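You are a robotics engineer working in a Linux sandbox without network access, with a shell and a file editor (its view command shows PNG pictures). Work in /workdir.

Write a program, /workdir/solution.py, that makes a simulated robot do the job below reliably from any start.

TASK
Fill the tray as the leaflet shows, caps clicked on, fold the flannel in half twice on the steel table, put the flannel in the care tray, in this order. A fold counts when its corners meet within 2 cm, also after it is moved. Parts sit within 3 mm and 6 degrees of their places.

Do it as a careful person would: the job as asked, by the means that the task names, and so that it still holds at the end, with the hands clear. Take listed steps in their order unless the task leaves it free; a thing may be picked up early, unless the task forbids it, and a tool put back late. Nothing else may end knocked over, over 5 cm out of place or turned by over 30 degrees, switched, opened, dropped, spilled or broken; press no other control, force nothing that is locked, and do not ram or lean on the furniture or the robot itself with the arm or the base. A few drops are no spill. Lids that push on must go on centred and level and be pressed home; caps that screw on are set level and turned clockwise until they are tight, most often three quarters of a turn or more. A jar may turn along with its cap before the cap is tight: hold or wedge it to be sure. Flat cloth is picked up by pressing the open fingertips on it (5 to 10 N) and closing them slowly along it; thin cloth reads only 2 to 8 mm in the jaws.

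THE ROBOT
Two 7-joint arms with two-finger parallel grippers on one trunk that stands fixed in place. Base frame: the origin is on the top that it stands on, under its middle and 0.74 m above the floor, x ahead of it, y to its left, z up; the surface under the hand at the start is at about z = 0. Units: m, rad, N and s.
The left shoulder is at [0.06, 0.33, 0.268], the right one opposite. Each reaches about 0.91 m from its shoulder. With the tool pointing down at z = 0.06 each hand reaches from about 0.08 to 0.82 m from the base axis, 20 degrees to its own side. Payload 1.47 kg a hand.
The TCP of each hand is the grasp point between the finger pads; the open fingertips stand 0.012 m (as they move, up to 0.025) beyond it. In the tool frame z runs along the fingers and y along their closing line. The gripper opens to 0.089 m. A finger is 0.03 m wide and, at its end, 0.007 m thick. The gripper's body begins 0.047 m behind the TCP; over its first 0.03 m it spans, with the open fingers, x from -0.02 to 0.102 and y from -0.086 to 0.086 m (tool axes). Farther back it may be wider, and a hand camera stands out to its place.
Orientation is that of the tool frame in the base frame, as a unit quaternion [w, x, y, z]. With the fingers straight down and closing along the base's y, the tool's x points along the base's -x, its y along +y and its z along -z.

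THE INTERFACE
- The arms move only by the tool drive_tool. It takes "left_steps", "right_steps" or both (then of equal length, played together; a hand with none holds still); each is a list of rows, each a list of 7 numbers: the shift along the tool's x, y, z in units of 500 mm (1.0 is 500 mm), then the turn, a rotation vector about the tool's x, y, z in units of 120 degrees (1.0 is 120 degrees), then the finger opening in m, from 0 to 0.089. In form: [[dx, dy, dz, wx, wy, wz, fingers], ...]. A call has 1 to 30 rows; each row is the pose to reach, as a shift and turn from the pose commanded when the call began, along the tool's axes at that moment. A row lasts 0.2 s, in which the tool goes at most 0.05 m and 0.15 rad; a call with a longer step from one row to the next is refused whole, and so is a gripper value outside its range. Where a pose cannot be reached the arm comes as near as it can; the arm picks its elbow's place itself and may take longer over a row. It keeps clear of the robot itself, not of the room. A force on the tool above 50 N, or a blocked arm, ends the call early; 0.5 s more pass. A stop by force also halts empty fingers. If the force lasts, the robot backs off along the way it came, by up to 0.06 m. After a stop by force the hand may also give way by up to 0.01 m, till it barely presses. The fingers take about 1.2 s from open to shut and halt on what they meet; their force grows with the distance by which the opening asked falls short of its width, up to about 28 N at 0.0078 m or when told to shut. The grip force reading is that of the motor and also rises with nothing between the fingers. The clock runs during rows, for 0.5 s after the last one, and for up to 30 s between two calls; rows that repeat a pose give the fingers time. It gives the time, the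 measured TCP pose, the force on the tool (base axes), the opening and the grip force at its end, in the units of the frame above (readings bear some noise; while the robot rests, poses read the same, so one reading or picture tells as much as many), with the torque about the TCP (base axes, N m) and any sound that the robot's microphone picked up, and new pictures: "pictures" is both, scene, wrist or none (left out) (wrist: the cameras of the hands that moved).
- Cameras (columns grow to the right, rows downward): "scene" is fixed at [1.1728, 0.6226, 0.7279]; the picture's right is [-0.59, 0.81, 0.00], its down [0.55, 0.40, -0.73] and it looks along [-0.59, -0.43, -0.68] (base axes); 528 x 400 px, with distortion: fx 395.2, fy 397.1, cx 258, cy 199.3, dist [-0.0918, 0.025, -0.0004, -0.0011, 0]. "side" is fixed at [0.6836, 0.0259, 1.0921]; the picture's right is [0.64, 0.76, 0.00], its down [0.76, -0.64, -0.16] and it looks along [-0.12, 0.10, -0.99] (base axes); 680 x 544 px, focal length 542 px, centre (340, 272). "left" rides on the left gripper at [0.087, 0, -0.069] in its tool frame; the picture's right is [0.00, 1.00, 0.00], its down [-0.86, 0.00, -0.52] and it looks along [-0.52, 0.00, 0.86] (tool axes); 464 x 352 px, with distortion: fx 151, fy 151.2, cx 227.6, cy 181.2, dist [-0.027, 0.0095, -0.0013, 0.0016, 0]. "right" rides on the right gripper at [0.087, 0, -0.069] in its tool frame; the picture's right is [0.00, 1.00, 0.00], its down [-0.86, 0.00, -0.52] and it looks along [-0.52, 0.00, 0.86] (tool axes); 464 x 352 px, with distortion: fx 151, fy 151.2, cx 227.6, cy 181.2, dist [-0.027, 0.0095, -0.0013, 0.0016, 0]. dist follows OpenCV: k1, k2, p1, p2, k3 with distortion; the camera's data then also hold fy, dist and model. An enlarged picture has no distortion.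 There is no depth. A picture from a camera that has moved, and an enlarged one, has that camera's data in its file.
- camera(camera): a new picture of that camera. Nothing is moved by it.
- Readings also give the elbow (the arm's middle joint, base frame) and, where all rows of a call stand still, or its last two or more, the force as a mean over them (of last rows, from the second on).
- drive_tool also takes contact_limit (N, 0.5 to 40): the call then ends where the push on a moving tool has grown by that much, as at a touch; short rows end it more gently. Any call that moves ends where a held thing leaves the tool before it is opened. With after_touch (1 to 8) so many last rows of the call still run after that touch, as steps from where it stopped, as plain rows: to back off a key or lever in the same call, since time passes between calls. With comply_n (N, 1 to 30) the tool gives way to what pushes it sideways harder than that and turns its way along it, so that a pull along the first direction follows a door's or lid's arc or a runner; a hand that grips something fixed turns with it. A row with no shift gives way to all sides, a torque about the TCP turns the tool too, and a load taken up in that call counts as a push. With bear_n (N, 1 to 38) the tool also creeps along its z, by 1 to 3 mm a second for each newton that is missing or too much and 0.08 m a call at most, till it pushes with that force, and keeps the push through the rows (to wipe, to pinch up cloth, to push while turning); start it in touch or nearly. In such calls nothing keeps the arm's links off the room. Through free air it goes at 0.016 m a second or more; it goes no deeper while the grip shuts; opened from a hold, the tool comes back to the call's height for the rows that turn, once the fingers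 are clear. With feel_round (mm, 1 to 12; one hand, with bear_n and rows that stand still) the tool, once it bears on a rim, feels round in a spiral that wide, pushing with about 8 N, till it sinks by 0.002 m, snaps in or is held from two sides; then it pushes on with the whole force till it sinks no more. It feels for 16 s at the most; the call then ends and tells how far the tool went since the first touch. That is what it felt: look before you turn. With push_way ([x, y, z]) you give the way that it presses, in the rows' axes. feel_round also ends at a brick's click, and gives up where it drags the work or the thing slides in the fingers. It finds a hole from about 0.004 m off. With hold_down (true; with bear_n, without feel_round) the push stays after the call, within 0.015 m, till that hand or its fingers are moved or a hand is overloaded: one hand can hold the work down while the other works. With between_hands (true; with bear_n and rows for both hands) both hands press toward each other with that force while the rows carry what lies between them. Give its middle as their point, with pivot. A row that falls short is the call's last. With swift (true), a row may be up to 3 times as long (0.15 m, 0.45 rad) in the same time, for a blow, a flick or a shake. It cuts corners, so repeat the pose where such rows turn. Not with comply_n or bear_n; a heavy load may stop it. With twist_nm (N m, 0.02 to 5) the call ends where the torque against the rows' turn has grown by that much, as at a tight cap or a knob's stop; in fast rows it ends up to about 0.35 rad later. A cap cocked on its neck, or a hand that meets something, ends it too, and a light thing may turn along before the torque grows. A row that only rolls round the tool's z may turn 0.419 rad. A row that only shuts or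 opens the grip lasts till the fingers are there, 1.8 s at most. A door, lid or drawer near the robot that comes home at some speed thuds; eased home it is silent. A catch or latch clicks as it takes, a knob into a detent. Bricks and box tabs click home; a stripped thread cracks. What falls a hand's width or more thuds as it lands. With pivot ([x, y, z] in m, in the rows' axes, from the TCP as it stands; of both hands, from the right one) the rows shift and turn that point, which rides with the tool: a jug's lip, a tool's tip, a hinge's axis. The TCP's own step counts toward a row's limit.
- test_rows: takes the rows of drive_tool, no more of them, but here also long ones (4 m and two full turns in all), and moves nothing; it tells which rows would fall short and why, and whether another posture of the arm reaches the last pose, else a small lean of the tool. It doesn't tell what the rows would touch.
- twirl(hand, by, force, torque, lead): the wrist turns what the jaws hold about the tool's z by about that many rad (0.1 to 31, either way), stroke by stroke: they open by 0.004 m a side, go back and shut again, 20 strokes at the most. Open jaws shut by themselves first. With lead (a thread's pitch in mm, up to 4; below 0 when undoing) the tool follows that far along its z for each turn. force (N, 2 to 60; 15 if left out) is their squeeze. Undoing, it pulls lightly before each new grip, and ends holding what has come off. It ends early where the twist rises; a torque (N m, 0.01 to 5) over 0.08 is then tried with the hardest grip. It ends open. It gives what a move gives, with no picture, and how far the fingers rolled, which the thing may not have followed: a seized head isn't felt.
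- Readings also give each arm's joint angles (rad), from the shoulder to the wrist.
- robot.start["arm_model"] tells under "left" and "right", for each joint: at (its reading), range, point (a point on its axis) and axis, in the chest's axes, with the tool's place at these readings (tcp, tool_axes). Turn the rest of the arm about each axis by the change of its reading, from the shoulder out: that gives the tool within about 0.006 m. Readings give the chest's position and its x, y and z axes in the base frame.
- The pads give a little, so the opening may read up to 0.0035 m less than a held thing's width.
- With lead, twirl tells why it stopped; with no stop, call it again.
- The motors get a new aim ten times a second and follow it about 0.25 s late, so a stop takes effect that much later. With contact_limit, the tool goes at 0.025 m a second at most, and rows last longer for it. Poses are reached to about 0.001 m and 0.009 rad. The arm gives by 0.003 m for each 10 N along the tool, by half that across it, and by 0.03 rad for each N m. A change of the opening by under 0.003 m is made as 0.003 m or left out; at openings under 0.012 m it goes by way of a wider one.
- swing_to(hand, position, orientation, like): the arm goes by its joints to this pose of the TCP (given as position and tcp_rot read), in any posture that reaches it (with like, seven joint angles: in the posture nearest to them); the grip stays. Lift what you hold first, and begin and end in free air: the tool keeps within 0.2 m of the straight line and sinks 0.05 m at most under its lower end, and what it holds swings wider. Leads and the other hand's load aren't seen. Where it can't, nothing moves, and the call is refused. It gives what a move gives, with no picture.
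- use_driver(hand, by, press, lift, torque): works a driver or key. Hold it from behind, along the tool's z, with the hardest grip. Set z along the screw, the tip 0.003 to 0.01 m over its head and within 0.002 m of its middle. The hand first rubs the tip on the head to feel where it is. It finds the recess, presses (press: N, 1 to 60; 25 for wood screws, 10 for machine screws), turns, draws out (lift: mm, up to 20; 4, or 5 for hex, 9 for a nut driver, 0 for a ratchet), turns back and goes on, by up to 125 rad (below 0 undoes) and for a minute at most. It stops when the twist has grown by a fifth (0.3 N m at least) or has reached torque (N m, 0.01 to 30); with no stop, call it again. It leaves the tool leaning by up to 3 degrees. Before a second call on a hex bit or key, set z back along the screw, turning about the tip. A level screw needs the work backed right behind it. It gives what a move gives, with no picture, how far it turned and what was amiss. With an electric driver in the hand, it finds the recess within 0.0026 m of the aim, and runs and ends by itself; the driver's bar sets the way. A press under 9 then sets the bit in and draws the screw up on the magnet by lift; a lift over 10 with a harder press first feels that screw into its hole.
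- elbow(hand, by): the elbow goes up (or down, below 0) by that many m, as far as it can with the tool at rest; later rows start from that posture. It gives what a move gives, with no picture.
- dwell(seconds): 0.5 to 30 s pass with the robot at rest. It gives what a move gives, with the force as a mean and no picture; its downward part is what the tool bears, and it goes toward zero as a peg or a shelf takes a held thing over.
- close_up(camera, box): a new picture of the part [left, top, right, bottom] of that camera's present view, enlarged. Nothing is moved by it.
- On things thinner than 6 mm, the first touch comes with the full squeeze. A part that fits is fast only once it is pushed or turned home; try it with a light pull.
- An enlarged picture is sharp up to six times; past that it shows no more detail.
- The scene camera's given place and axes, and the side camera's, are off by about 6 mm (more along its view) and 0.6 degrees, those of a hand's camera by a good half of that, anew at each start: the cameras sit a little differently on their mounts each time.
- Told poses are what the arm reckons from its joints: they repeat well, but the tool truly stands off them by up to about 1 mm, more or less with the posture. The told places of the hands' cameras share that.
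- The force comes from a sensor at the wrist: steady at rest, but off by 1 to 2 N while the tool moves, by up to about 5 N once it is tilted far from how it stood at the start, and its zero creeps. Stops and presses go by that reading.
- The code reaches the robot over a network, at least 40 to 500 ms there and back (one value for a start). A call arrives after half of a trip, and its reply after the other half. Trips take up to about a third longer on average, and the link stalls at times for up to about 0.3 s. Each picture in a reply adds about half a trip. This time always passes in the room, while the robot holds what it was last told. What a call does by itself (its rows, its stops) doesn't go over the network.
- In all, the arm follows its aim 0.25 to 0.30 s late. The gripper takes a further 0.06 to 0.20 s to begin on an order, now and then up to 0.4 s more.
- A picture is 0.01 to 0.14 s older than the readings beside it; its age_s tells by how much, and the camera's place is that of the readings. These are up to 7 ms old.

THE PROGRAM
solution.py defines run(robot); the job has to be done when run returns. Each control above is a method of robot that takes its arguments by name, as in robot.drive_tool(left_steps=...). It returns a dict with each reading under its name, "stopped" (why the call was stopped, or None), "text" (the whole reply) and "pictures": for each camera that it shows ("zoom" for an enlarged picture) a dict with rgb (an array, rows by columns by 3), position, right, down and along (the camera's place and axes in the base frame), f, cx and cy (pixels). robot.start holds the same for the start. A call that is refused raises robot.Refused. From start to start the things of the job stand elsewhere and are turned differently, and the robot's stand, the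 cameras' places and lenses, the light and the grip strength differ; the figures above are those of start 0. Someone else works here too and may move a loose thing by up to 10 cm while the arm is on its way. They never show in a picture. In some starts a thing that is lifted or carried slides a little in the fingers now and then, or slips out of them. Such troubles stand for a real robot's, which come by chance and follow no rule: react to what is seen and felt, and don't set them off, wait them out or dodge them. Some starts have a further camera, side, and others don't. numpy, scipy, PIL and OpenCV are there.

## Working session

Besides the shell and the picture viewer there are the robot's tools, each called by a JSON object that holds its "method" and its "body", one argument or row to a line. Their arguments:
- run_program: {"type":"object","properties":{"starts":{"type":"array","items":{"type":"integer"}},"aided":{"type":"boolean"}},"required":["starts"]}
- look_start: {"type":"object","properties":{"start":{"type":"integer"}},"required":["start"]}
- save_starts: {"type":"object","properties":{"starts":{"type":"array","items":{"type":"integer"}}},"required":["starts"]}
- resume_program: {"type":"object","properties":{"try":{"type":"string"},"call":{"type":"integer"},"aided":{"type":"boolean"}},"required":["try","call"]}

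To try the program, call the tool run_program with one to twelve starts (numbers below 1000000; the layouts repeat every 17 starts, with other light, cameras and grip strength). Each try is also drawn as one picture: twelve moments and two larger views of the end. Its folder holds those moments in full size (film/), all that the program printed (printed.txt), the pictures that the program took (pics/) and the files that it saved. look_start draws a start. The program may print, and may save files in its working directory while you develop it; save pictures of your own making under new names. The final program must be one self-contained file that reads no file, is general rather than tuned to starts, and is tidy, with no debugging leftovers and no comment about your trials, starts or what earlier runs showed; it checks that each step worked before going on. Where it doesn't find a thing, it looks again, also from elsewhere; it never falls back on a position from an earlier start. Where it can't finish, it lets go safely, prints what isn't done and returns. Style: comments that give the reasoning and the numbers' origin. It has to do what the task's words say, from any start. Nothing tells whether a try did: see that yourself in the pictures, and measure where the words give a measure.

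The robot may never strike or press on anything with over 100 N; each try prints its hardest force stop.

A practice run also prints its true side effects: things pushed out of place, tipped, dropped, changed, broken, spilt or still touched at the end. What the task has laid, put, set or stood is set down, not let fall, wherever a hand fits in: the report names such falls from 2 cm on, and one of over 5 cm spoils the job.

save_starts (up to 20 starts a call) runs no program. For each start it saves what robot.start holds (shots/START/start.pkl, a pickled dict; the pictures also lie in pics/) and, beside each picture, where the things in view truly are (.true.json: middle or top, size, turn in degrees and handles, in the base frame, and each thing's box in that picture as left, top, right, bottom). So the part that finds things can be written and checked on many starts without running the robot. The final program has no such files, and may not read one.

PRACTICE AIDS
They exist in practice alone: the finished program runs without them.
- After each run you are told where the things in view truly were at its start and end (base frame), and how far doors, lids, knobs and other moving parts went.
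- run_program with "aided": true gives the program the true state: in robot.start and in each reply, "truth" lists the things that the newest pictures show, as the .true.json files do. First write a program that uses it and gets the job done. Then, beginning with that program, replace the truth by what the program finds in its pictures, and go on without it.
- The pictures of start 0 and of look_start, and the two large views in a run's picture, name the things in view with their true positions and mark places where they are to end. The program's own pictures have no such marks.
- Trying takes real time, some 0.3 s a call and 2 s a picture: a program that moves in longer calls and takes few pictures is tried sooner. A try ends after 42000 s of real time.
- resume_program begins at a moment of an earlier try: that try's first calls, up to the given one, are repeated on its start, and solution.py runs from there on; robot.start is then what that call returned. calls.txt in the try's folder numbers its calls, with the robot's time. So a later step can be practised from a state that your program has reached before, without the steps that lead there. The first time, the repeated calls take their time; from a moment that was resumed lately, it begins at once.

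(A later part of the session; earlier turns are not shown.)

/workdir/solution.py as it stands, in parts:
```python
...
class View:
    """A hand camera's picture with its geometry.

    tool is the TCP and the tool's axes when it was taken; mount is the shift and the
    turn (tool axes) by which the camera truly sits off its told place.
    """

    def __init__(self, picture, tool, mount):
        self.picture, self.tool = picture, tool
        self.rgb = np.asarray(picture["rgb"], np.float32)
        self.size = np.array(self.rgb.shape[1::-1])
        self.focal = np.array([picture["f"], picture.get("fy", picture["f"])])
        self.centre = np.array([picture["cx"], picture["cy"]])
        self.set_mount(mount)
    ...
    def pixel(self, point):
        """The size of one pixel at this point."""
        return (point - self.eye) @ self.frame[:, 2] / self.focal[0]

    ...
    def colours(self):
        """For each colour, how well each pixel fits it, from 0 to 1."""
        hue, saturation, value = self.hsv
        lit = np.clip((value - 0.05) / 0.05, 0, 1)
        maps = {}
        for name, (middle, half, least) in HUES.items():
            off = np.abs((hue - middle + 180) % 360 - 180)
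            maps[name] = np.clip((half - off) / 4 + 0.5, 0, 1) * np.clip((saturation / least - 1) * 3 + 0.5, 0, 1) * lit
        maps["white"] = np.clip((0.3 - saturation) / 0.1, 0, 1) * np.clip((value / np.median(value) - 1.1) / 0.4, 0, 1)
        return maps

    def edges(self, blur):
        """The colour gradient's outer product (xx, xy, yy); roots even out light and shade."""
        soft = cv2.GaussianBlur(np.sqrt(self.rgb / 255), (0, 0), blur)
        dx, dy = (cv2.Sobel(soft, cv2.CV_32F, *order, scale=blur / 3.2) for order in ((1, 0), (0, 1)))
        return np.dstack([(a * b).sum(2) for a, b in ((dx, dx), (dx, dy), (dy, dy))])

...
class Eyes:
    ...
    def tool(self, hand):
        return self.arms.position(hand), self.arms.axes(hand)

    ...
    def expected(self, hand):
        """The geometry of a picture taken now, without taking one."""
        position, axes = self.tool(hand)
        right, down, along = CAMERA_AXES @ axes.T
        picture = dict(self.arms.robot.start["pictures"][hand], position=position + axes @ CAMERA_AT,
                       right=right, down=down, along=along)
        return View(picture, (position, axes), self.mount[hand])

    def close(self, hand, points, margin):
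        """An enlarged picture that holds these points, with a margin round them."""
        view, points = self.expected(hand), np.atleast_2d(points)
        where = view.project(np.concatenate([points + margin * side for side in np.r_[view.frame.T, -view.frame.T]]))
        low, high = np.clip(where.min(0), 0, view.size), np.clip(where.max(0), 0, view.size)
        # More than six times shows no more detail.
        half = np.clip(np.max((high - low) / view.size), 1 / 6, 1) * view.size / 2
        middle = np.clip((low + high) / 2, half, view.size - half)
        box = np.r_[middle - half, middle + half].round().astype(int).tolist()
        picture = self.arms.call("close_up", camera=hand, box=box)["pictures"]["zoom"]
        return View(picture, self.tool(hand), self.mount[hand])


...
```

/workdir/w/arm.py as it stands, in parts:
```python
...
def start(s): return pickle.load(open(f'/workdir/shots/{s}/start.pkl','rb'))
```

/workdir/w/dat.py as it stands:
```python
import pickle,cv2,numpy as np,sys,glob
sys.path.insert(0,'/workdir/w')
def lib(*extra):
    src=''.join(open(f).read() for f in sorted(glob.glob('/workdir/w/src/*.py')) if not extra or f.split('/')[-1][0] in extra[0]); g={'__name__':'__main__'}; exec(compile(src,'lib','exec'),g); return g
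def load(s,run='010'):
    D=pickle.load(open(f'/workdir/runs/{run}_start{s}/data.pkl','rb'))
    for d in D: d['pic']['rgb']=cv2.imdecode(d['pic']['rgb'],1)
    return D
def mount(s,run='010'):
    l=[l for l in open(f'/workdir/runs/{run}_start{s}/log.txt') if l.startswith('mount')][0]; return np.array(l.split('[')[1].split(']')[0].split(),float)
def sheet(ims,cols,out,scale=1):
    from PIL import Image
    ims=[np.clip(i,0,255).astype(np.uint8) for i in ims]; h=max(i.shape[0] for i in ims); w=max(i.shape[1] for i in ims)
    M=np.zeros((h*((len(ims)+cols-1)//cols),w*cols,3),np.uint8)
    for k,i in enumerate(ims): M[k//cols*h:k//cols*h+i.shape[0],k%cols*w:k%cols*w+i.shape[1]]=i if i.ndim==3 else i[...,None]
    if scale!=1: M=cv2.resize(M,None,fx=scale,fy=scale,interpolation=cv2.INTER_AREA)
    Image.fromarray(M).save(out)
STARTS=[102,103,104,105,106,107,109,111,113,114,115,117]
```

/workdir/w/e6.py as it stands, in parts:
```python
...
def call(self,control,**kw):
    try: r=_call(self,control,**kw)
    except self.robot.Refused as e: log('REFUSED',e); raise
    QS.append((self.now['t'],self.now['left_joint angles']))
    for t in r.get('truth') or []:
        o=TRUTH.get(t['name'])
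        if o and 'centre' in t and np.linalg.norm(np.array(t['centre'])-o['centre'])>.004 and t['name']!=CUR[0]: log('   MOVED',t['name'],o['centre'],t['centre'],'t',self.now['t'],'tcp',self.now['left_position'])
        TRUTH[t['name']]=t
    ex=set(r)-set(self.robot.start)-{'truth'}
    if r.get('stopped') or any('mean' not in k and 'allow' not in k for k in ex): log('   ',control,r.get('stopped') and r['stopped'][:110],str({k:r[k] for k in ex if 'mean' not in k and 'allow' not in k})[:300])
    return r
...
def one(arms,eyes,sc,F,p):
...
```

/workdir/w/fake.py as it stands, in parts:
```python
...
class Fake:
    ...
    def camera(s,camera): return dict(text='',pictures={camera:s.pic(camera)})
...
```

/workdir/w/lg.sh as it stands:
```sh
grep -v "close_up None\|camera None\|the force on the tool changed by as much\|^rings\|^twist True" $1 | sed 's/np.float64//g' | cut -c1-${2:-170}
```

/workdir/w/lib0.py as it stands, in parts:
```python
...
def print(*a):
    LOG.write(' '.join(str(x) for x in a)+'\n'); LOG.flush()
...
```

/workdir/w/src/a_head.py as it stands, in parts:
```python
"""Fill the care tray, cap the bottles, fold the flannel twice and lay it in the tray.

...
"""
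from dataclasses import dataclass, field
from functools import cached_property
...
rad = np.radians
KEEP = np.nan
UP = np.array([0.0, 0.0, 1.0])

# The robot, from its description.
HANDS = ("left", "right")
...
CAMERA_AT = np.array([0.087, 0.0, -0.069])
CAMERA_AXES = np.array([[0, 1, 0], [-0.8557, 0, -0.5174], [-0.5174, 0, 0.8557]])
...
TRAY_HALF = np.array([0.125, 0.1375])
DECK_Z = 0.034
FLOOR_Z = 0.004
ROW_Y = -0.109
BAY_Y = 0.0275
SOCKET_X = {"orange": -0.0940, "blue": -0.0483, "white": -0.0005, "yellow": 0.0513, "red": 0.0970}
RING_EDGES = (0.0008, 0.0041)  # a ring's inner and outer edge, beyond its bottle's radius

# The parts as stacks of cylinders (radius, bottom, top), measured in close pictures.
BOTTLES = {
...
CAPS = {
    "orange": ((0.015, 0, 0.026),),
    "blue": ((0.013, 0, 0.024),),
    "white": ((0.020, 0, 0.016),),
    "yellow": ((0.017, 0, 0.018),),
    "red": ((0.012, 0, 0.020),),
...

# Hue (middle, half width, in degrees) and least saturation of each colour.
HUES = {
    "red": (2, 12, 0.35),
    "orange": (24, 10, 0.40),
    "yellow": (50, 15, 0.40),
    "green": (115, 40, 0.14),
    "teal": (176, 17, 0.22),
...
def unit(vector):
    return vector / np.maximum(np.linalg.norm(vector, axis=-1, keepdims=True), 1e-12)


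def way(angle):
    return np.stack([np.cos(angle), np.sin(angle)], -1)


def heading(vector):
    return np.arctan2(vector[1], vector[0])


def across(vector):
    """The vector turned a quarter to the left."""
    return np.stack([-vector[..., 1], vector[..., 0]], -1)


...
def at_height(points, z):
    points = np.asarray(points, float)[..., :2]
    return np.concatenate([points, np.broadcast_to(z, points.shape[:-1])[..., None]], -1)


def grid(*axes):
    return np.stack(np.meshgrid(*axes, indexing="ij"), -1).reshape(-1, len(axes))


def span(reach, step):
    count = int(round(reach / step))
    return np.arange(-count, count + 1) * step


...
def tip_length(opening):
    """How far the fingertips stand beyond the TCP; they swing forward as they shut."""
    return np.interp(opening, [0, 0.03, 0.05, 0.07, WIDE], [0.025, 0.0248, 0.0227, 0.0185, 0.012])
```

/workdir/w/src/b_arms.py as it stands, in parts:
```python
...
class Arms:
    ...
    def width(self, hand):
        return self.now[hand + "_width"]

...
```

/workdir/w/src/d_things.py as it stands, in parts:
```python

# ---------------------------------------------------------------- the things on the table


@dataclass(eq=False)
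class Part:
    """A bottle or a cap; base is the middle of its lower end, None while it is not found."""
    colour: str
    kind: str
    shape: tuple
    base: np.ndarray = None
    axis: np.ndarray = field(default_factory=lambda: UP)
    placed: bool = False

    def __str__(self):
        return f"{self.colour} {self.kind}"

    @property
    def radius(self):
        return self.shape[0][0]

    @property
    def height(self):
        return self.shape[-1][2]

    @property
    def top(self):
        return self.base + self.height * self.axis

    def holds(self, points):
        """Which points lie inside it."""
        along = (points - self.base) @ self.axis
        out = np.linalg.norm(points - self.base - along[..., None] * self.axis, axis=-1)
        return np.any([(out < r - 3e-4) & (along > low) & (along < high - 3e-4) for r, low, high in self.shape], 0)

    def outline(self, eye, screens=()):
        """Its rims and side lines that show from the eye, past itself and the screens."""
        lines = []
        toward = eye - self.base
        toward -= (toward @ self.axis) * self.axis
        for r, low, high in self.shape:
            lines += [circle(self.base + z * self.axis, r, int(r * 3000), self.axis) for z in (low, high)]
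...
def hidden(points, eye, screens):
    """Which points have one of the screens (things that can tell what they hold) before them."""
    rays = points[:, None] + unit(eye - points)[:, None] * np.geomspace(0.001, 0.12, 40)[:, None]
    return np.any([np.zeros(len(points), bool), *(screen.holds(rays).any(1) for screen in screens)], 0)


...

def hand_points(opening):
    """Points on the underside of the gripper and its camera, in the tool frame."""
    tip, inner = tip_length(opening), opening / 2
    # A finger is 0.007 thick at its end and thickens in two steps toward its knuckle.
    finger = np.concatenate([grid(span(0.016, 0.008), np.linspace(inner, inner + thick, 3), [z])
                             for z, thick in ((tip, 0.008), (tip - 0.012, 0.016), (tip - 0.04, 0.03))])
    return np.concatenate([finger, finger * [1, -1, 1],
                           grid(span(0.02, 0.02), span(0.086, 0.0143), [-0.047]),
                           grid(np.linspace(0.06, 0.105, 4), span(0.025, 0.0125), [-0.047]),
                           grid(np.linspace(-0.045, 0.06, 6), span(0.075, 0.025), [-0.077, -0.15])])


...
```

View /workdir/w/m1.png

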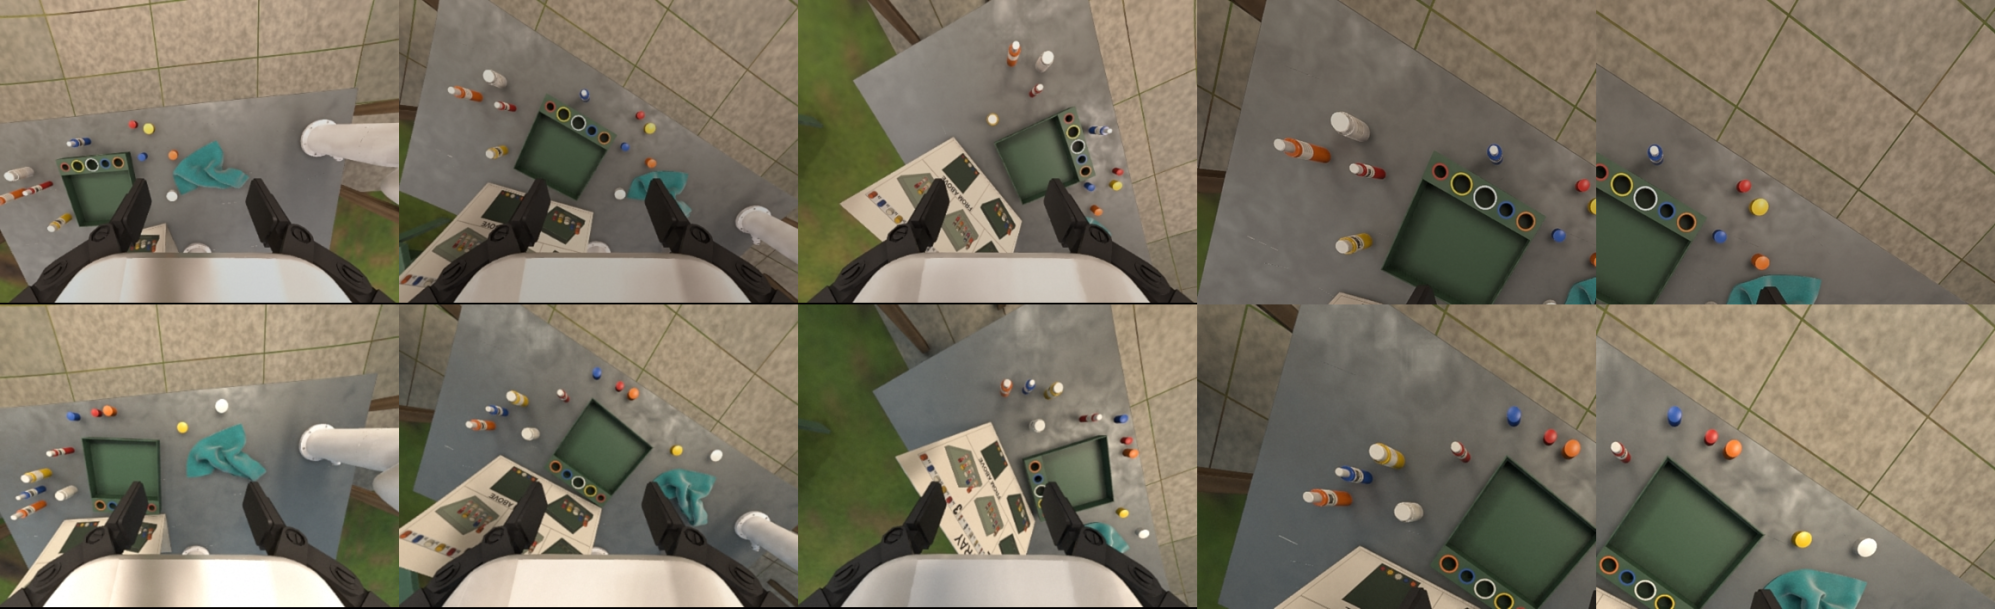

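View /workdir/w/m2.png

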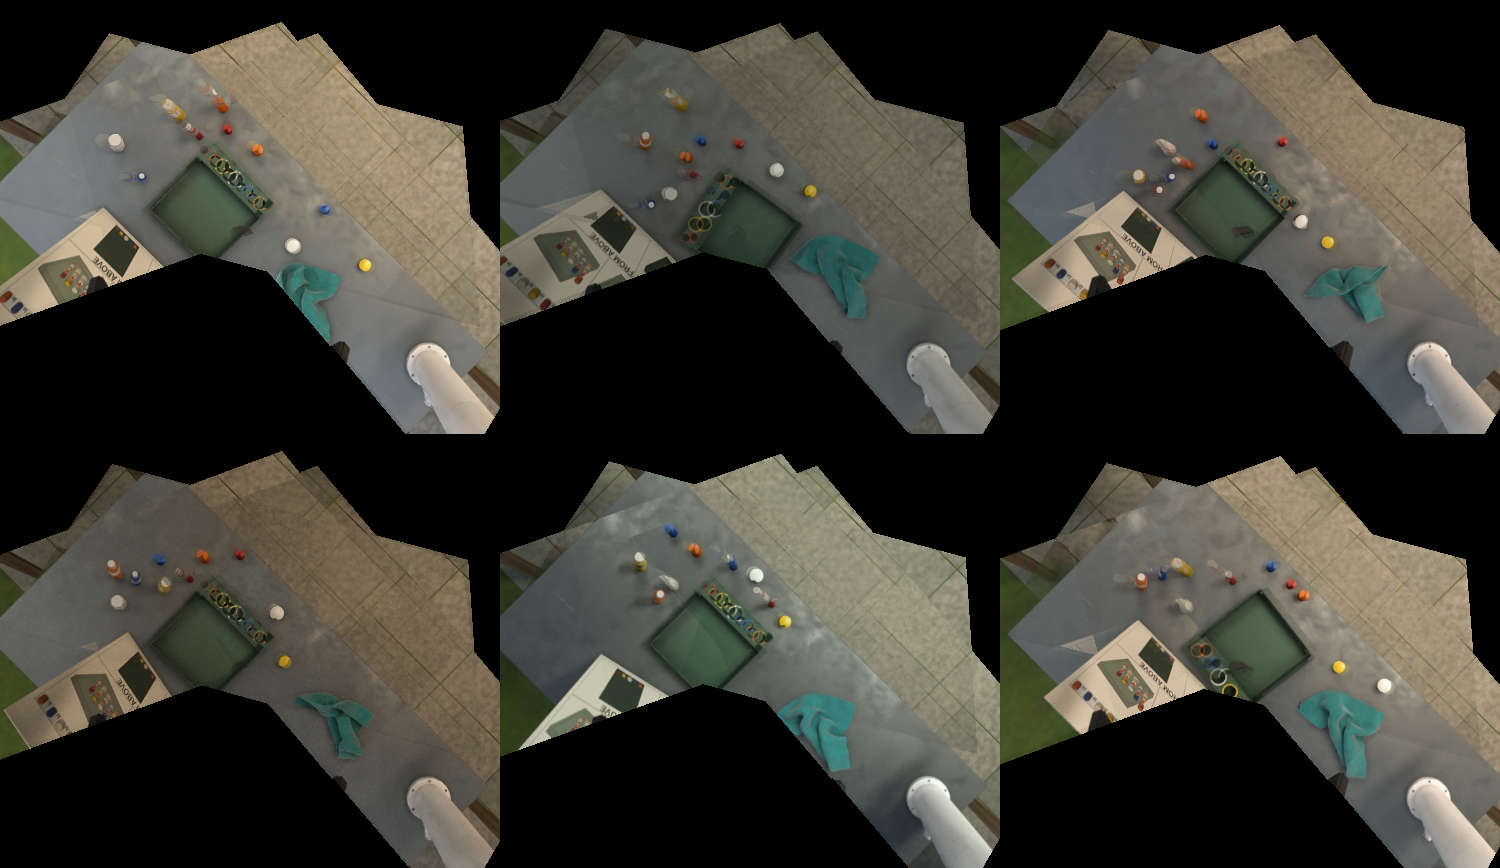

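```bash
cd /workdir && cat > w/src/c_view.py <<'E'

# ---------------------------------------------------------------- pictures


class View:
    """A hand camera's picture with its geometry.

    tool is the TCP, the tool's axes and the opening when it was taken; mount is the
    shift and the turn (tool axes) by which the camera truly sits off its told place.
    """

    def __init__(self, picture, tool, mount):
        self.picture, self.tool = picture, tool
        self.rgb = np.asarray(picture["rgb"], np.float32)
        self.size = np.array(self.rgb.shape[1::-1])
        self.focal = np.array([picture["f"], picture.get("fy", picture["f"])])
        self.centre = np.array([picture["cx"], picture["cy"]])
        self.gradients = {}
        self.set_mount(mount)

    def set_mount(self, mount):
        axes = self.tool[1]
        turn = Rotation.from_rotvec(axes @ mount[3:]).as_matrix()
        self.eye = self.picture["position"] + axes @ mount[:3]
        self.frame = turn @ np.array([self.picture[name] for name in ("right", "down", "along")]).T

    def project(self, points):
        seen = (points - self.eye) @ self.frame
        flat = seen[..., :2] / np.maximum(seen[..., 2:], 1e-3)
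        if self.picture.get("dist") is not None:
            k1, k2, p1, p2, _ = self.picture["dist"]
            square = np.sum(flat ** 2, -1, keepdims=True)
            flat = flat * (1 + k1 * square + k2 * square ** 2 + 2 * (flat @ [p2, p1])[..., None]) + square * [p2, p1]
        return flat * self.focal + self.centre

    def pixel(self, point):
        """The size of one pixel at this point."""
        return max((point - self.eye) @ self.frame[:, 2], 0.03) / self.focal[0]

    def sample(self, image, points):
        """The image's values where these points show, and zero outside it."""
        where = self.project(points).astype(np.float32)
        rows = where.reshape(-1, where.shape[-2], 2)
        parts = [cv2.remap(image, rows[i:i + 30000], None, cv2.INTER_LINEAR) for i in range(0, len(rows), 30000)]
        return np.concatenate(parts).reshape(where.shape[:-1] + image.shape[2:])

    def shows(self, points):
        """Which points are in the picture and not behind the gripper."""
        where = self.project(points)
        position, axes, opening = self.tool
        eye, rays = (self.eye - position) @ axes, (points - self.eye) @ axes
        # The gripper's body cuts off the view 65 degrees from the fingers' way.
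        free = np.all((where > 2) & (where < self.size - 3), -1) & (rays[..., 2] > -0.47 * rays[..., 0])
        for side in (-0.016, 0.0, 0.016):
            share = (side - eye[0]) / np.minimum(rays[..., 0], -1e-6)
            out = np.abs(eye[1] + share * rays[..., 1]) - opening / 2
            back = tip_length(opening) + 0.002 - eye[2] - share * rays[..., 2]
            free &= (share > 1) | (back < 0) | (out < -0.0015) | (out > 0.012 + 0.7 * back)
        return free

    @cached_property
    def hsv(self):
        return cv2.split(cv2.cvtColor(cv2.GaussianBlur(self.rgb, (0, 0), 0.7) / 255, cv2.COLOR_RGB2HSV))

    @cached_property
    def colours(self):
        """For each colour, how well each pixel fits it, from 0 to 1."""
        hue, saturation, value = self.hsv
        lit = np.clip((value - 0.05) / 0.05, 0, 1)
        maps = {}
        for name, (middle, half, least) in HUES.items():
            off = np.abs((hue - middle + 180) % 360 - 180)
            maps[name] = np.clip((half - off) / 4 + 0.5, 0, 1) * np.clip((saturation / least - 1) * 3 + 0.5, 0, 1) * lit
        # Warm light tints white; what is dark is steel in the shade.
        maps["white"] = np.clip((0.38 - saturation) / 0.1, 0, 1) * np.clip((value - 0.25) / 0.25, 0, 1)
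        return maps

    def edges(self, blur):
        """The colour gradient's outer product (xx, xy, yy); roots even out light and shade."""
        if blur not in self.gradients:
            soft = cv2.GaussianBlur(np.sqrt(self.rgb / 255), (0, 0), blur)
            dx, dy = (cv2.Sobel(soft, cv2.CV_32F, *order, scale=blur / 3.2) for order in ((1, 0), (0, 1)))
            self.gradients[blur] = np.dstack([(a * b).sum(2) for a, b in ((dx, dx), (dx, dy), (dy, dy))])
        return self.gradients[blur]

    def match(self, outline, moves=0.0, leeway=0.0):
        """How well each point of an outline (points, tangents), so moved, lies on an edge: 0 to 1."""
        points, tangents = outline
        x, y = unit(self.project(points + 1e-3 * tangents) - self.project(points)).astype(np.float32).T
        edges = self.edges(max(1, round(0.7 * leeway / self.pixel(points.mean(0)))))
        xx, xy, yy = np.moveaxis(self.sample(edges, points + moves), -1, 0)
        along = np.maximum(x * x * xx + 2 * x * y * xy + y * y * yy, 0)
        over = np.sqrt(np.maximum(xx + yy - along, 0))
        # An edge of 0.15 counts half, so one bright edge cannot outweigh many faint ones.
        return np.maximum(over - np.sqrt(along), 0) / (over + 0.15)


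def circle(centre, radius, axis=UP):
    """Points 2 mm apart on a circle, and its tangents there."""
    first = unit(np.cross(axis, [0.6, 0.8, 0] if abs(axis[2]) > 0.5 else UP))
    angles = np.linspace(0, 2 * np.pi, int(np.pi * radius / 0.001) + 1)[1:]
    spokes = way(angles) @ np.array([first, np.cross(axis, first)])
    return centre + radius * spokes, np.cross(axis, spokes)


def line(start, end, step=0.002):
    """Points along a line, and its direction at each."""
    points = np.linspace(start, end, int(np.linalg.norm(end - start) / step) + 2)[1:-1]
    return points, unit(end - start) + 0 * points


def polygon(corners, step):
    return joined([line(a, b, step) for a, b in zip(corners, np.roll(corners, -1, 0))])


def joined(outlines):
    return tuple(np.concatenate(arrays) for arrays in zip(*outlines))


def hidden(points, eye, screens):
    """Which points have one of the screens (things that can tell what they hold) before them."""
    rays = points[:, None] + unit(eye - points)[:, None] * np.geomspace(0.001, 0.12, 30)[:, None]
    return np.any([np.zeros(len(points), bool), *(screen.holds(rays).any(1) for screen in screens)], 0)


def sight(view, outline, screens=()):
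    """A view with the part of an outline that it shows."""
    seen = view.shows(outline[0])
    seen[seen] = ~hidden(outline[0][seen], view.eye, screens)
    return view, (outline[0][seen], outline[1][seen])


def fit(sights, reach, shifts=FLAT, turns=(), pivot=0.0, lever=1.0, finest=0.0):
    """Lay outlines on the edges in their views, from coarse to fine.

    They move together along the shifts and round the turns (axes through the pivot), by
    about reach; a turn counts as the way it makes at the lever.  Gives the shift, the
    turn as a rotation vector, and the match of every point.
    """
    sights = [(view, outline) for view, outline in sights if len(outline[0])]
    if not sights:
        return np.zeros(3), np.zeros(3), np.zeros(1)
    fields = [np.array([shift + 0 * points for shift in shifts]
                       + [np.cross(axis, points - pivot) / lever for axis in turns]) for _, (points, _) in sights]
    pixel = min(view.pixel(points.mean(0)) for view, (points, _) in sights)
    best = np.zeros(len(shifts) + len(turns))
    step = max(reach / {2: 12, 3: 6}.get(len(best), 2), min(pixel, reach / 2), finest)
    while True:
        trials = best + grid(*[span(reach, step)] * len(best))
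        matches = np.hstack([view.match(outline, np.tensordot(trials, field, 1), step)
                             for (view, outline), field in zip(sights, fields)])
        index = matches.sum(1).argmax()
        best = trials[index]
        if step <= max(0.3 * pixel, finest):
            turn = best[len(shifts):] @ np.reshape(turns, (-1, 3)) / lever
            return best[:len(shifts)] @ np.array(shifts), turn, matches[index]
        reach, step = step, step / 2


class Eyes:
    """The left hand's camera."""

    def __init__(self, arms):
        self.arms = arms
        self.mount = np.zeros(6)

    def view(self, picture):
        arms = self.arms
        return View(picture, (arms.position("left"), arms.axes("left"), arms.width("left")), self.mount)

    def whole(self):
        return self.view(self.arms.call("camera", camera="left")["pictures"]["left"])

    def enlarged(self, box):
        box = np.round(box).astype(int).tolist()
        return self.view(self.arms.call("close_up", camera="left", box=box)["pictures"]["zoom"])

    def expected(self):
        """The geometry of a picture taken now, without taking one."""
        position, axes = self.arms.position("left"), self.arms.axes("left")
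        right, down, along = CAMERA_AXES @ axes.T
        return self.view(dict(self.arms.robot.start["pictures"]["left"], position=position + axes @ CAMERA_AT,
                              right=right, down=down, along=along))

    def close(self, points, margin):
        """An enlarged picture that holds these points, with a margin round them."""
        view, points = self.expected(), np.atleast_2d(points)
        where = view.project(np.concatenate([points + margin * side for side in np.r_[view.frame.T, -view.frame.T]]))
        low, high = np.clip(where.min(0), 0, view.size), np.clip(where.max(0), 0, view.size)
        # More than six times shows no more detail.
        half = np.clip(np.max((high - low) / view.size), 1 / 6, 1) * view.size / 2
        middle = np.clip((low + high) / 2, half, view.size - half)
        return self.enlarged(np.r_[middle - half, middle + half])

E
python3 - <<'E'
s=open('/workdir/w/src/a_head.py').read()
s=s.replace("UP = np.array([0.0, 0.0, 1.0])\n","UP = np.array([0.0, 0.0, 1.0])\nFLAT = np.eye(3)[:2]\n")
open('/workdir/w/src/a_head.py','w').write(s)
E
cat > w/t2.py <<'E'
import sys; sys.path.insert(0,'/workdir/w')
from dat import *
g=lib('abc'); globals().update({k:v for k,v in g.items() if k!='__name__'})
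COL={'antiseptic spray bottle':'orange','mouth drops bottle':'blue','wound gel jar':'white','wound powder shaker':'yellow','swab tube':'red'}
H={'orange':(.015,.084,.066,.009),'blue':(.013,.072,.056,.007),'white':(.019,.052,.044,.0155),'yellow':(.017,.066,.056,.013),'red':(.011,.076,.064,.008)}
# score map over (r,z) of single rims, summed over views; xy from hover+low body fit
ims=[]
R=np.arange(.003,.0215,.0001); Z=np.arange(-.004,.088,.0002)
acc={}
class Solid:
    def __init__(s,b,prof): s.b,s.p=b,np.array(prof)
    def holds(s,P):
        z=P[...,2]-s.b[2]; return (np.linalg.norm(P[...,:2]-s.b[:2],axis=-1)<np.interp(z,s.p[:,1],s.p[:,0],0,0)-3e-4)
for s in STARTS[:8]:
    D=load(s); m=mount(s)
    for name in list(COL)+[c+' cap' for c in H]:
        ds=[d for d in D if d['tag'] in('hover','low') and d['part']==name][-2:]
        if len(ds)<2 or ds[0]['tag']!='hover' or ds[1]['tag']!='low' or ds[0]['truth'][name]['centre']!=ds[1]['truth'][name]['centre']: continue
        b=np.array(ds[1]['truth'][name]['centre'])*[1,1,0]
        if name in COL: r,h,zs,rn=H[COL[name]]; prof=[(r,.0005),(r,zs-.001),(rn,zs),(rn,h-.0015),(rn-.0015,h)]
        else: r,_,h=CAPS[name.split()[0]][0]; prof=[(r,0),(r,h)]
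        for d in ds:
            v=View(d['pic'],(*d['tool'],d['w']),m)
            sh,_,q=fit([sight(v,joined([circle(b+z*UP,r) for r,z in (prof[0],prof[-1])]),[Solid(b,prof)])],.003); c=b+sh
            ang=np.arange(48)*np.pi/24; sp=at_height(way(ang),0); tg=np.cross(UP,sp); P=c+R[:,None,None]*sp
            A=np.zeros((len(Z),len(R)))
            front=(sp@unit((v.eye-c)*[1,1,0]))>.2
            for i,z in enumerate(Z):
                sel=front if z<h-.001 else np.ones(48,bool)
                A[i]=v.match((c+z*UP+r*sp[sel],tg[sel]),(R-r)[:,None,None]*sp[sel]).mean(1)
            acc[name]=acc.get(name,0)+A
from scipy.ndimage import maximum_filter
for n,A in acc.items():
    A=A/A.max(); pk=np.argwhere((A==maximum_filter(A,9))&(A>.3)); print(n,[(round(R[j]*1000,1),round(Z[i]*1000,1),round(A[i,j],2)) for i,j in pk])
    ims.append(A[::-1]*255)
sheet(ims,10,'w/m1.png')
E
python3 w/t2.py | sed 's/np.float64//g;s/[()]\([0-9.-]*\)[)]/\1/g'
```

```text
antiseptic spray bottle [(15.0, 1.2, 0.77), (10.2, 25.2, 0.32), (15.2, 39.2, 0.96), (12.7, 43.0, 0.3), (13.2, 45.8, 0.31), (15.3, 48.2, 0.35), (6.3, 58.6, 0.35), (15.0, 59.4, 1.0), (9.0, 65.4, 0.82), (15.2, 65.6, 0.67), (9.1, 82.6, 0.52), (7.8, 83.8, 0.46)]
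mouth drops bottle [(12.9, 0.6, 0.72), (3.9, 16.4, 0.35), (6.4, 19.8, 0.38), (3.9, 27.6, 0.33), (4.6, 28.6, 0.33), (13.2, 29.2, 1.0), (5.2, 30.0, 0.33), (13.5, 36.8, 0.31), (9.1, 38.8, 0.41), (13.5, 38.8, 0.35), (8.7, 44.4, 0.45), (3.2, 46.8, 0.36), (13.0, 49.2, 0.99), (13.1, 54.8, 0.57), (7.1, 55.4, 0.84), (16.4, 58.0, 0.32), (7.1, 70.2, 0.53), (5.8, 71.4, 0.51)]
wound gel jar [(19.1, 0.8, 1.0), (19.3, 17.8, 0.42), (19.5, 21.0, 0.46), (19.5, 26.6, 0.47), (19.4, 30.2, 0.35), (19.1, 33.6, 0.39), (19.3, 35.2, 0.4), (15.6, 38.2, 0.34), (15.6, 40.0, 0.32), (19.2, 43.0, 0.87), (16.0, 43.4, 0.36), (16.1, 50.2, 0.69), (14.7, 51.2, 0.72)]
wound powder shaker [(17.0, 2.2, 0.78), (9.4, 6.2, 0.31), (9.8, 7.6, 0.31), (10.2, 8.8, 0.31), (11.9, 13.2, 0.34), (12.8, 23.6, 0.42), (8.5, 28.0, 0.32), (10.0, 30.4, 0.35), (17.3, 30.4, 0.9), (10.8, 32.8, 0.34), (15.0, 36.4, 0.33), (5.1, 36.8, 0.37), (6.7, 38.6, 0.35), (17.1, 39.2, 0.43), (14.1, 46.8, 0.52), (6.1, 49.2, 0.33), (17.2, 50.4, 1.0), (12.4, 52.4, 0.63), (17.1, 55.6, 0.74), (13.0, 56.0, 0.88), (20.9, 59.8, 0.33), (16.9, 60.0, 0.41), (16.9, 64.0, 0.3), (12.8, 65.0, 0.72), (11.7, 65.8, 0.63)]
swab tube [(10.9, 0.8, 0.78), (4.5, 29.2, 0.3), (11.2, 37.4, 0.94), (4.2, 51.0, 0.35), (6.7, 53.2, 0.45), (11.0, 57.4, 1.0), (9.8, 61.8, 0.4), (11.2, 63.0, 0.52), (8.0, 63.4, 0.84), (11.3, 66.2, 0.37), (7.9, 75.0, 0.48), (6.9, 75.6, 0.46)]
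orange cap [(15.0, 1.8, 0.78), (14.8, 25.8, 1.0)]
blue cap [(13.0, 1.8, 0.92), (12.8, 23.8, 1.0)]
white cap [(20.1, 2.0, 0.59), (19.8, 15.8, 1.0)]
yellow cap [(16.8, 1.2, 0.71), (16.8, 17.8, 1.0)]
red cap [(12.0, 1.6, 0.96), (11.8, 19.8, 1.0)]
```

```bash
cd /workdir && python3 - <<'E'
s=open('/workdir/w/src/a_head.py').read()
a=s.index("# The parts as stacks of cylinders"); b=s.index("# Hue (middle")
s=s[:a]+'''# The parts, measured in close pictures: a bottle's radius, height, neck radius and
# shoulder height, and its cap's radius and height.
SIZES = {
    "orange": (0.015, 0.084, 0.009, 0.066, 0.015, 0.026),
    "blue": (0.013, 0.072, 0.007, 0.056, 0.013, 0.024),
    "white": (0.019, 0.052, 0.016, 0.044, 0.020, 0.016),
    "yellow": (0.017, 0.066, 0.013, 0.056, 0.017, 0.018),
    "red": (0.011, 0.076, 0.008, 0.064, 0.012, 0.020),
}

'''+s[b:]
s=s.replace("FLOOR_Z = 0.004\n","FLOOR_Z = 0.004\nSEAT_Z = 0.012  # the bottom of a socket\n").replace("BAY_Y = 0.0275\n","BAY_Y = 0.0275\nBAY_HALF = np.array([0.12, 0.105])\n")
s=s.replace("from dataclasses import dataclass, field","from dataclasses import dataclass, field, replace")
open('/workdir/w/src/a_head.py','w').write(s)
s=open('/workdir/w/src/d_things.py').read()
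tail=s[s.index("def hand_points"):]
open('/workdir/w/src/d_things.py','w').write('''
# ---------------------------------------------------------------- the things on the table


@dataclass(frozen=True, eq=False)
class Part:
    """A bottle or a cap.  base is the middle of the end that is meant to be down."""
    colour: str
    kind: str
    base: np.ndarray = field(default_factory=lambda: np.zeros(3))
    axis: np.ndarray = field(default_factory=lambda: UP)

    def __str__(self):
        return f"{self.colour} {self.kind}"

    @property
    def radius(self):
        return SIZES[self.colour][0 if self.kind == "bottle" else 4]

    @property
    def height(self):
        return SIZES[self.colour][1 if self.kind == "bottle" else 5]

    @property
    def top(self):
        return self.base + self.height * self.axis

    @property
    def middle(self):
        return self.base + self.height / 2 * self.axis

    @property
    def upright(self):
        return self.axis[2] > np.cos(rad(20))

    @cached_property
    def rims(self):
        """Radius and height of each circle that shows as an edge, from the base up."""
        r, high, (neck, shoulder) = self.radius, self.height, SIZES[self.colour][2:4]
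        if self.kind == "cap":
            return np.array([(neck + 0.0006, 0), (r, 0.0014), (r - 0.0002, high - 0.0002)])
        label = [] if self.colour == "white" else [(r, shoulder - 0.0266), (r, shoulder - 0.0066)]
        return np.array([(r, 0.001), *label, (r, shoulder - 0.0008), (neck, shoulder - 0.0003),
                         (neck, high - 0.0014), (neck - 0.0012, high - 0.0002)])

    def own(self, points):
        """How far the points lie out from its axis, and up along it."""
        along = (points - self.base) @ self.axis
        return np.linalg.norm(points - self.base - along[..., None] * self.axis, axis=-1), along

    def holds(self, points):
        out, along = self.own(points)
        return out < np.interp(along + 0.0002, self.rims[:, 1], self.rims[:, 0], 0, 0) - 0.0003

    def distance(self, points):
        out, along = self.own(points)
        return np.maximum(out - self.radius, np.abs(along - self.height / 2) - self.height / 2)

    def sight(self, view, screens=()):
        """Its rims and side lines that show in a view, past itself and the screens."""
        lines = [circle(self.base + z * self.axis, r, self.axis) for r, z in self.rims]
        toward = np.cross(self.axis, np.cross(view.eye - self.base, self.axis))
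        for (r, low), (upper, high) in zip(self.rims, self.rims[1:]):
            grazing = r / max(np.linalg.norm(toward), 1e-6)
            if abs(r - upper) < 0.0005 and grazing < 1:
                for side in (-1, 1):
                    spoke = grazing * unit(toward) + side * np.sqrt(1 - grazing ** 2) * np.cross(self.axis, unit(toward))
                    lines.append(line(*(self.base + r * spoke + z * self.axis for z in (low, high))))
        return sight(view, joined(lines), [self, *screens])

    def moved(self, shift, turn=np.zeros(3)):
        axis = Rotation.from_rotvec(turn).apply(self.axis)
        return replace(self, base=self.middle + shift - self.height / 2 * axis, axis=axis)

    def fitted(self, views, reach, screens=(), shifts=FLAT, turns=(), finest=0.0):
        """Itself, laid on the edges in these views, and the match of every outline point."""
        shift, turn, match = fit([self.sight(view, screens) for view in views], reach, shifts, turns,
                                 self.middle, max(self.height / 2, 0.02), finest)
        return self.moved(shift, turn), match

    def tint(self, views, screens=()):
        """How much of what should show in its colour does."""
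        r, (neck, shoulder) = self.radius, SIZES[self.colour][2:4]
        bands = ([(r, 0.008), (r, 0.02), ((r + neck) / 2, shoulder)] if self.kind == "bottle"
                 else [(r, self.height / 2), (0.6 * r, self.height)])
        skin = joined([circle(self.base + z * self.axis, radius, self.axis) for radius, z in bands])
        shown = [sight(view, skin, [self, *screens])[1][0] for view in views]
        values = [view.sample(view.colours[self.colour], points) for view, points in zip(views, shown) if len(points)]
        return np.concatenate(values).mean() if values else 0.0


@dataclass
class Frame:
    """A place on the table with a heading."""
    xy: np.ndarray
    yaw: float

    def to_base(self, points):
        points = np.array(points, float)
        points[..., :2] = self.xy + points[..., :1] * way(self.yaw) + points[..., 1:2] * across(way(self.yaw))
        return points

    def to_own(self, points):
        points = np.array(points, float)
        points[..., :2] = (points[..., :2] - self.xy) @ np.array([way(self.yaw), across(way(self.yaw))]).T
        return points

    def fitted(self, sights, reach, lever, finest=0.0):
        """Itself, shifted and turned till the outlines lie on the edges, and their mean match."""
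        shift, turn, match = fit(sights, reach, FLAT, [UP], at_height(self.xy, 0), lever, finest)
        return replace(self, xy=self.xy + shift[:2], yaw=self.yaw + turn[2]), match.mean()


class Tray(Frame):
    def socket(self, colour, z=DECK_Z):
        return self.to_base([SOCKET_X[colour], ROW_Y, z])

    def ring(self, colour):
        return joined([circle(self.socket(colour), SIZES[colour][0] + edge) for edge in RING_EDGES])

    def outline(self):
        rims = [polygon(self.to_base(at_height(corners, DECK_Z)), 0.008)
                for corners in (SQUARE * TRAY_HALF, SQUARE * BAY_HALF + [0, BAY_Y])]
        return joined(rims + [tuple(array[::3] for array in self.ring(colour)) for colour in SOCKET_X])

    def distance(self, points):
        own = self.to_own(points)
        outside = np.maximum(np.max(np.abs(own[..., :2]) - TRAY_HALF, -1), own[..., 2] - DECK_Z)
        in_bay = np.minimum(np.min(BAY_HALF - np.abs(own[..., :2] - [0, BAY_Y]), -1), own[..., 2] - FLOOR_Z)
        return np.maximum(outside, in_bay)

    def holds(self, points):
        return self.distance(points) < -0.0003


class Leaflet(Frame):
    """An A3 board that leans back on a prop; its frame is at the middle of its foot."""
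    HALF, LENGTH = 0.21, 0.297
    SLOPE = unit(np.array([0, 0.134, 0.265]))

    def face(self, x, up):
        return self.to_base(np.multiply.outer(x, [1, 0, 0]) + np.multiply.outer(up, self.SLOPE))

    def outline(self, step, inset=0.0):
        corners = SQUARE * [self.HALF - inset, self.LENGTH / 2 - inset]
        return polygon(self.face(corners[:, 0], corners[:, 1] + self.LENGTH / 2), step)

    def distance(self, points):
        own = self.to_own(points)
        nearest = self.face(np.clip(own[..., 0], -self.HALF, self.HALF), np.clip(own @ self.SLOPE, 0, self.LENGTH))
        return np.linalg.norm(points - nearest, axis=-1)


'''+tail)
s=open('/workdir/w/src/a_head.py').read()
s=s.replace("FLAT = np.eye(3)[:2]\n","FLAT = np.eye(3)[:2]\nSQUARE = np.array([[-1.0, -1], [1, -1], [1, 1], [-1, 1]])\n")
open('/workdir/w/src/a_head.py','w').write(s)
E
cat >> w/dat.py <<'E'
COL={'antiseptic spray bottle':'orange','mouth drops bottle':'blue','wound gel jar':'white','wound powder shaker':'yellow','swab tube':'red'}
NAME={(c,'bottle'):n for n,c in COL.items()}; NAME.update({(c,'cap'):c+' cap' for c in COL.values()}); KEY={n:k for k,n in NAME.items()}
np.set_printoptions(precision=2,suppress=True,linewidth=200)
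E
cat > w/t3.py <<'E'
import sys,time,collections; sys.path.insert(0,'/workdir/w')
from dat import *
g=lib('abcd'); globals().update({k:v for k,v in g.items() if k!='__name__'})
rng=np.random.default_rng(0); S=collections.defaultdict(list)
def tp(d,n): p=Part(*KEY[n]); return replace(p,base=np.array(d['truth'][n]['centre'])-p.height/2*UP)
for s in STARTS:
    D=load(s); m=mount(s)
    for d in D:
        if d['tag'] not in('hover','low','lifted','over'): continue
        v=View(d['pic'],(*d['tool'],d['w']),m); n=d['part']; T=tp(d,n); R=d['tool'][1]; fw=unit(R[:,0]*[1,1,0]); E=np.array([fw,np.cross(UP,fw),UP]); t0=time.time()
        if d['truth'][n]['tilt']>3: continue
        if d['tag'] in('hover','low'):
            oth=[tp(d,o) for o in KEY if o!=n and d['truth'][o]['tilt']<10]
            p=T.moved(np.r_[rng.uniform(-.008,.008,2),0]); p,q=p.fitted([v],.014,oth); p,q=p.fitted([v],.002,oth)
        else:
            p=T.moved(R[:,[0,2]]@rng.uniform(-.003,.003,2)); p,q=p.fitted([v],.006,(),R.T[[0,2]]); p,q=p.fitted([v],.002,(),R.T,R.T[[1]]); oth=()
        S[d['tag'],T.kind,T.colour].append([*(1000*E@(p.base-T.base)),np.degrees(p.axis@fw),q.mean(),p.tint([v],oth),time.time()-t0,s])
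        if d['tag']=='over' and T.kind=='cap':
            H=tp(d,NAME[T.colour,'bottle']); oth=[tp(d,o) for o in KEY if o not in(n,NAME[T.colour,'bottle']) and d['truth'][o]['tilt']<10]+[p]
            tr=d['truth']['care tray']; oth.append(Tray(np.array(tr['centre'][:2]),rad(tr['yaw'])))
            h=H.moved(np.r_[rng.uniform(-.003,.003,2),0]); h,q=h.fitted([v],.007,oth); h,q=h.fitted([v],.002,oth)
            S['host','bottle',T.colour].append([*(1000*E@(h.base-H.base)),0,q.mean(),h.tint([v],oth),0,s])
for k in sorted(S):
    A=np.array(S[k]); print('%-22s'%' '.join(k),'mean',A[:,:4].mean(0),'sd',A[:,:4].std(0),'max %.1f'%np.abs(A[:,:2]).max(),'q %.2f %.2f tint %.2f t %.2f'%(A[:,4].min(),A[:,4].mean(),A[:,5].min(),A[:,6].mean()))
E
python3 w/t3.py
```

```text
host bottle blue       mean [-0.02 -0.38  0.    0.  ] sd [0.45 0.4  0.   0.  ] max 1.2 q 0.46 0.49 tint 0.96 t 0.00
host bottle orange     mean [-0.04 -0.35  0.    0.  ] sd [0.59 0.55 0.   0.  ] max 1.1 q 0.46 0.49 tint 0.94 t 0.00
host bottle red        mean [-0.28 -0.27  0.    0.  ] sd [0.51 0.47 0.   0.  ] max 1.0 q 0.46 0.49 tint 0.92 t 0.00
host bottle white      mean [-0.  0.  0.  0.] sd [2.48 0.68 0.   0.  ] max 8.1 q 0.28 0.33 tint 0.62 t 0.00
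host bottle yellow     mean [-0.59 -0.31  0.    0.  ] sd [0.55 0.41 0.   0.  ] max 1.5 q 0.45 0.49 tint 0.91 t 0.00
hover bottle blue      mean [-0.39 -0.32  0.    0.  ] sd [0.47 0.45 0.   0.  ] max 1.2 q 0.43 0.48 tint 0.75 t 0.06
hover bottle orange    mean [-0.29 -0.19  0.    0.  ] sd [0.6  0.53 0.   0.  ] max 1.2 q 0.46 0.49 tint 0.89 t 0.06
hover bottle red       mean [-0.02 -0.11  0.    0.  ] sd [0.34 0.39 0.   0.  ] max 0.8 q 0.47 0.50 tint 0.90 t 0.06
hover bottle white     mean [-0.31 -0.13  0.    0.  ] sd [0.58 0.47 0.   0.  ] max 1.1 q 0.40 0.43 tint 0.68 t 0.07
hover bottle yellow    mean [-0.24 -0.41  0.    0.  ] sd [0.29 0.48 0.   0.  ] max 1.1 q 0.47 0.50 tint 0.79 t 0.07
hover cap blue         mean [ 0.23 -0.15  0.    0.  ] sd [0.49 0.51 0.   0.  ] max 1.3 q 0.40 0.46 tint 0.79 t 0.05
hover cap orange       mean [ 0.23 -0.28  0.    0.  ] sd [0.58 0.49 0.   0.  ] max 1.3 q 0.38 0.50 tint 0.74 t 0.06
hover cap red          mean [0.05 0.11 0.   0.  ] sd [0.47 0.38 0.   0.  ] max 1.1 q 0.45 0.50 tint 0.92 t 0.05
hover cap white        mean [ 0.22 -0.02  0.    0.  ] sd [0.53 0.41 0.   0.  ] max 1.0 q 0.55 0.59 tint 0.79 t 0.06
hover cap yellow       mean [-0.21 -0.33  0.    0.  ] sd [0.44 0.62 0.   0.  ] max 1.1 q 0.50 0.56 tint 0.96 t 0.06
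lifted bottle blue     mean [-0.82 -0.02 -0.95 -0.16] sd [0.54 0.49 0.44 0.25] max 1.5 q 0.34 0.41 tint 0.62 t 0.07
lifted bottle orange   mean [-0.82 -0.11 -1.01 -0.18] sd [0.58 0.65 0.23 0.3 ] max 1.8 q 0.37 0.41 tint 0.72 t 0.08
lifted bottle red      mean [-0.97 -0.27 -1.2  -0.13] sd [0.39 0.41 0.47 0.28] max 1.7 q 0.35 0.40 tint 0.77 t 0.07
lifted bottle white    mean [-0.44 -0.06 -1.1  -0.2 ] sd [0.52 0.39 0.56 0.09] max 1.1 q 0.32 0.37 tint 0.54 t 0.09
lifted bottle yellow   mean [-0.82 -0.26 -0.83 -0.16] sd [0.64 0.51 0.43 0.17] max 1.7 q 0.35 0.40 tint 0.81 t 0.09
lifted cap blue        mean [-0.21 -0.25 -1.19  0.31] sd [0.6  0.42 0.57 0.21] max 1.2 q 0.31 0.43 tint 0.75 t 0.06
lifted cap orange      mean [-0.48 -0.37 -1.34  0.48] sd [0.77 0.3  0.43 0.28] max 1.8 q 0.38 0.44 tint 0.88 t 0.06
lifted cap red         mean [-0.22 -0.17 -1.18  0.54] sd [0.59 0.53 0.36 0.27] max 1.3 q 0.41 0.46 tint 0.79 t 0.06
lifted cap white       mean [-0.15 -0.38 -1.2   0.37] sd [0.53 0.45 0.28 0.16] max 1.0 q 0.43 0.46 tint 0.53 t 0.07
lifted cap yellow      mean [-0.48 -0.34 -1.28  0.49] sd [0.38 0.47 0.34 0.32] max 1.1 q 0.41 0.48 tint 0.90 t 0.06
low bottle blue        mean [-0.09 -0.41  0.    0.  ] sd [0.54 0.63 0.   0.  ] max 2.0 q 0.31 0.41 tint 0.63 t 0.06
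low bottle orange      mean [ 0.13 -0.19  0.    0.  ] sd [0.5  0.62 0.   0.  ] max 1.3 q 0.36 0.41 tint 0.70 t 0.06
low bottle red         mean [ 0.21 -0.14  0.    0.  ] sd [0.65 0.38 0.   0.  ] max 1.6 q 0.38 0.42 tint 0.66 t 0.06
low bottle white       mean [-0.12 -0.18  0.    0.  ] sd [0.6 0.5 0.  0. ] max 1.2 q 0.25 0.32 tint 0.49 t 0.07
low bottle yellow      mean [-0.   -0.42  0.    0.  ] sd [0.41 0.52 0.   0.  ] max 1.4 q 0.31 0.38 tint 0.64 t 0.07
low cap blue           mean [ 1.02 -0.28  0.    0.  ] sd [0.6  0.49 0.   0.  ] max 2.0 q 0.31 0.39 tint 0.75 t 0.06
low cap orange         mean [ 1.01 -0.38  0.    0.  ] sd [0.51 0.6  0.   0.  ] max 2.1 q 0.32 0.40 tint 0.85 t 0.06
low cap red            mean [ 0.84 -0.01  0.    0.  ] sd [0.47 0.44 0.   0.  ] max 1.5 q 0.37 0.46 tint 0.83 t 0.06
low cap white          mean [ 0.96 -0.25  0.    0.  ] sd [0.35 0.65 0.   0.  ] max 1.6 q 0.35 0.44 tint 0.62 t 0.06
low cap yellow         mean [ 0.75 -0.46  0.    0.  ] sd [0.33 0.64 0.   0.  ] max 1.5 q 0.34 0.46 tint 0.85 t 0.06
over bottle blue       mean [-0.65 -0.36 -0.65 -0.17] sd [0.93 0.43 1.6  0.61] max 1.8 q 0.35 0.38 tint 0.65 t 0.07
over bottle orange     mean [-0.5  -0.02 -0.98 -0.33] sd [0.65 0.47 0.46 0.31] max 1.8 q 0.35 0.39 tint 0.73 t 0.08
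over bottle red        mean [-0.68 -0.23 -0.83 -0.23] sd [0.64 0.42 0.27 0.29] max 1.7 q 0.36 0.41 tint 0.64 t 0.07
over bottle white      mean [-0.49 -0.12 -1.08 -0.17] sd [0.43 0.61 0.29 0.25] max 1.3 q 0.32 0.38 tint 0.57 t 0.09
over bottle yellow     mean [-0.5  -0.05 -0.85 -0.18] sd [0.4  0.53 0.38 0.25] max 1.2 q 0.38 0.42 tint 0.85 t 0.09
over cap blue          mean [-0.39 -0.32 -1.45  0.36] sd [0.63 0.39 0.62 0.26] max 1.1 q 0.34 0.43 tint 0.78 t 0.06
over cap orange        mean [-0.33 -0.21 -1.47  0.42] sd [0.71 0.49 0.38 0.56] max 1.2 q 0.37 0.41 tint 0.83 t 0.06
over cap red           mean [-0.31 -0.18 -1.45  0.46] sd [0.6  0.41 0.54 0.43] max 1.0 q 0.39 0.46 tint 0.80 t 0.06
over cap white         mean [-0.5  -0.25 -1.34  0.51] sd [0.66 0.4  0.48 0.35] max 1.6 q 0.34 0.40 tint 0.48 t 0.07
over cap yellow        mean [-0.71 -0.18 -1.32  0.39] sd [0.54 0.55 0.32 0.41] max 1.6 q 0.37 0.45 tint 0.92 t 0.06
```

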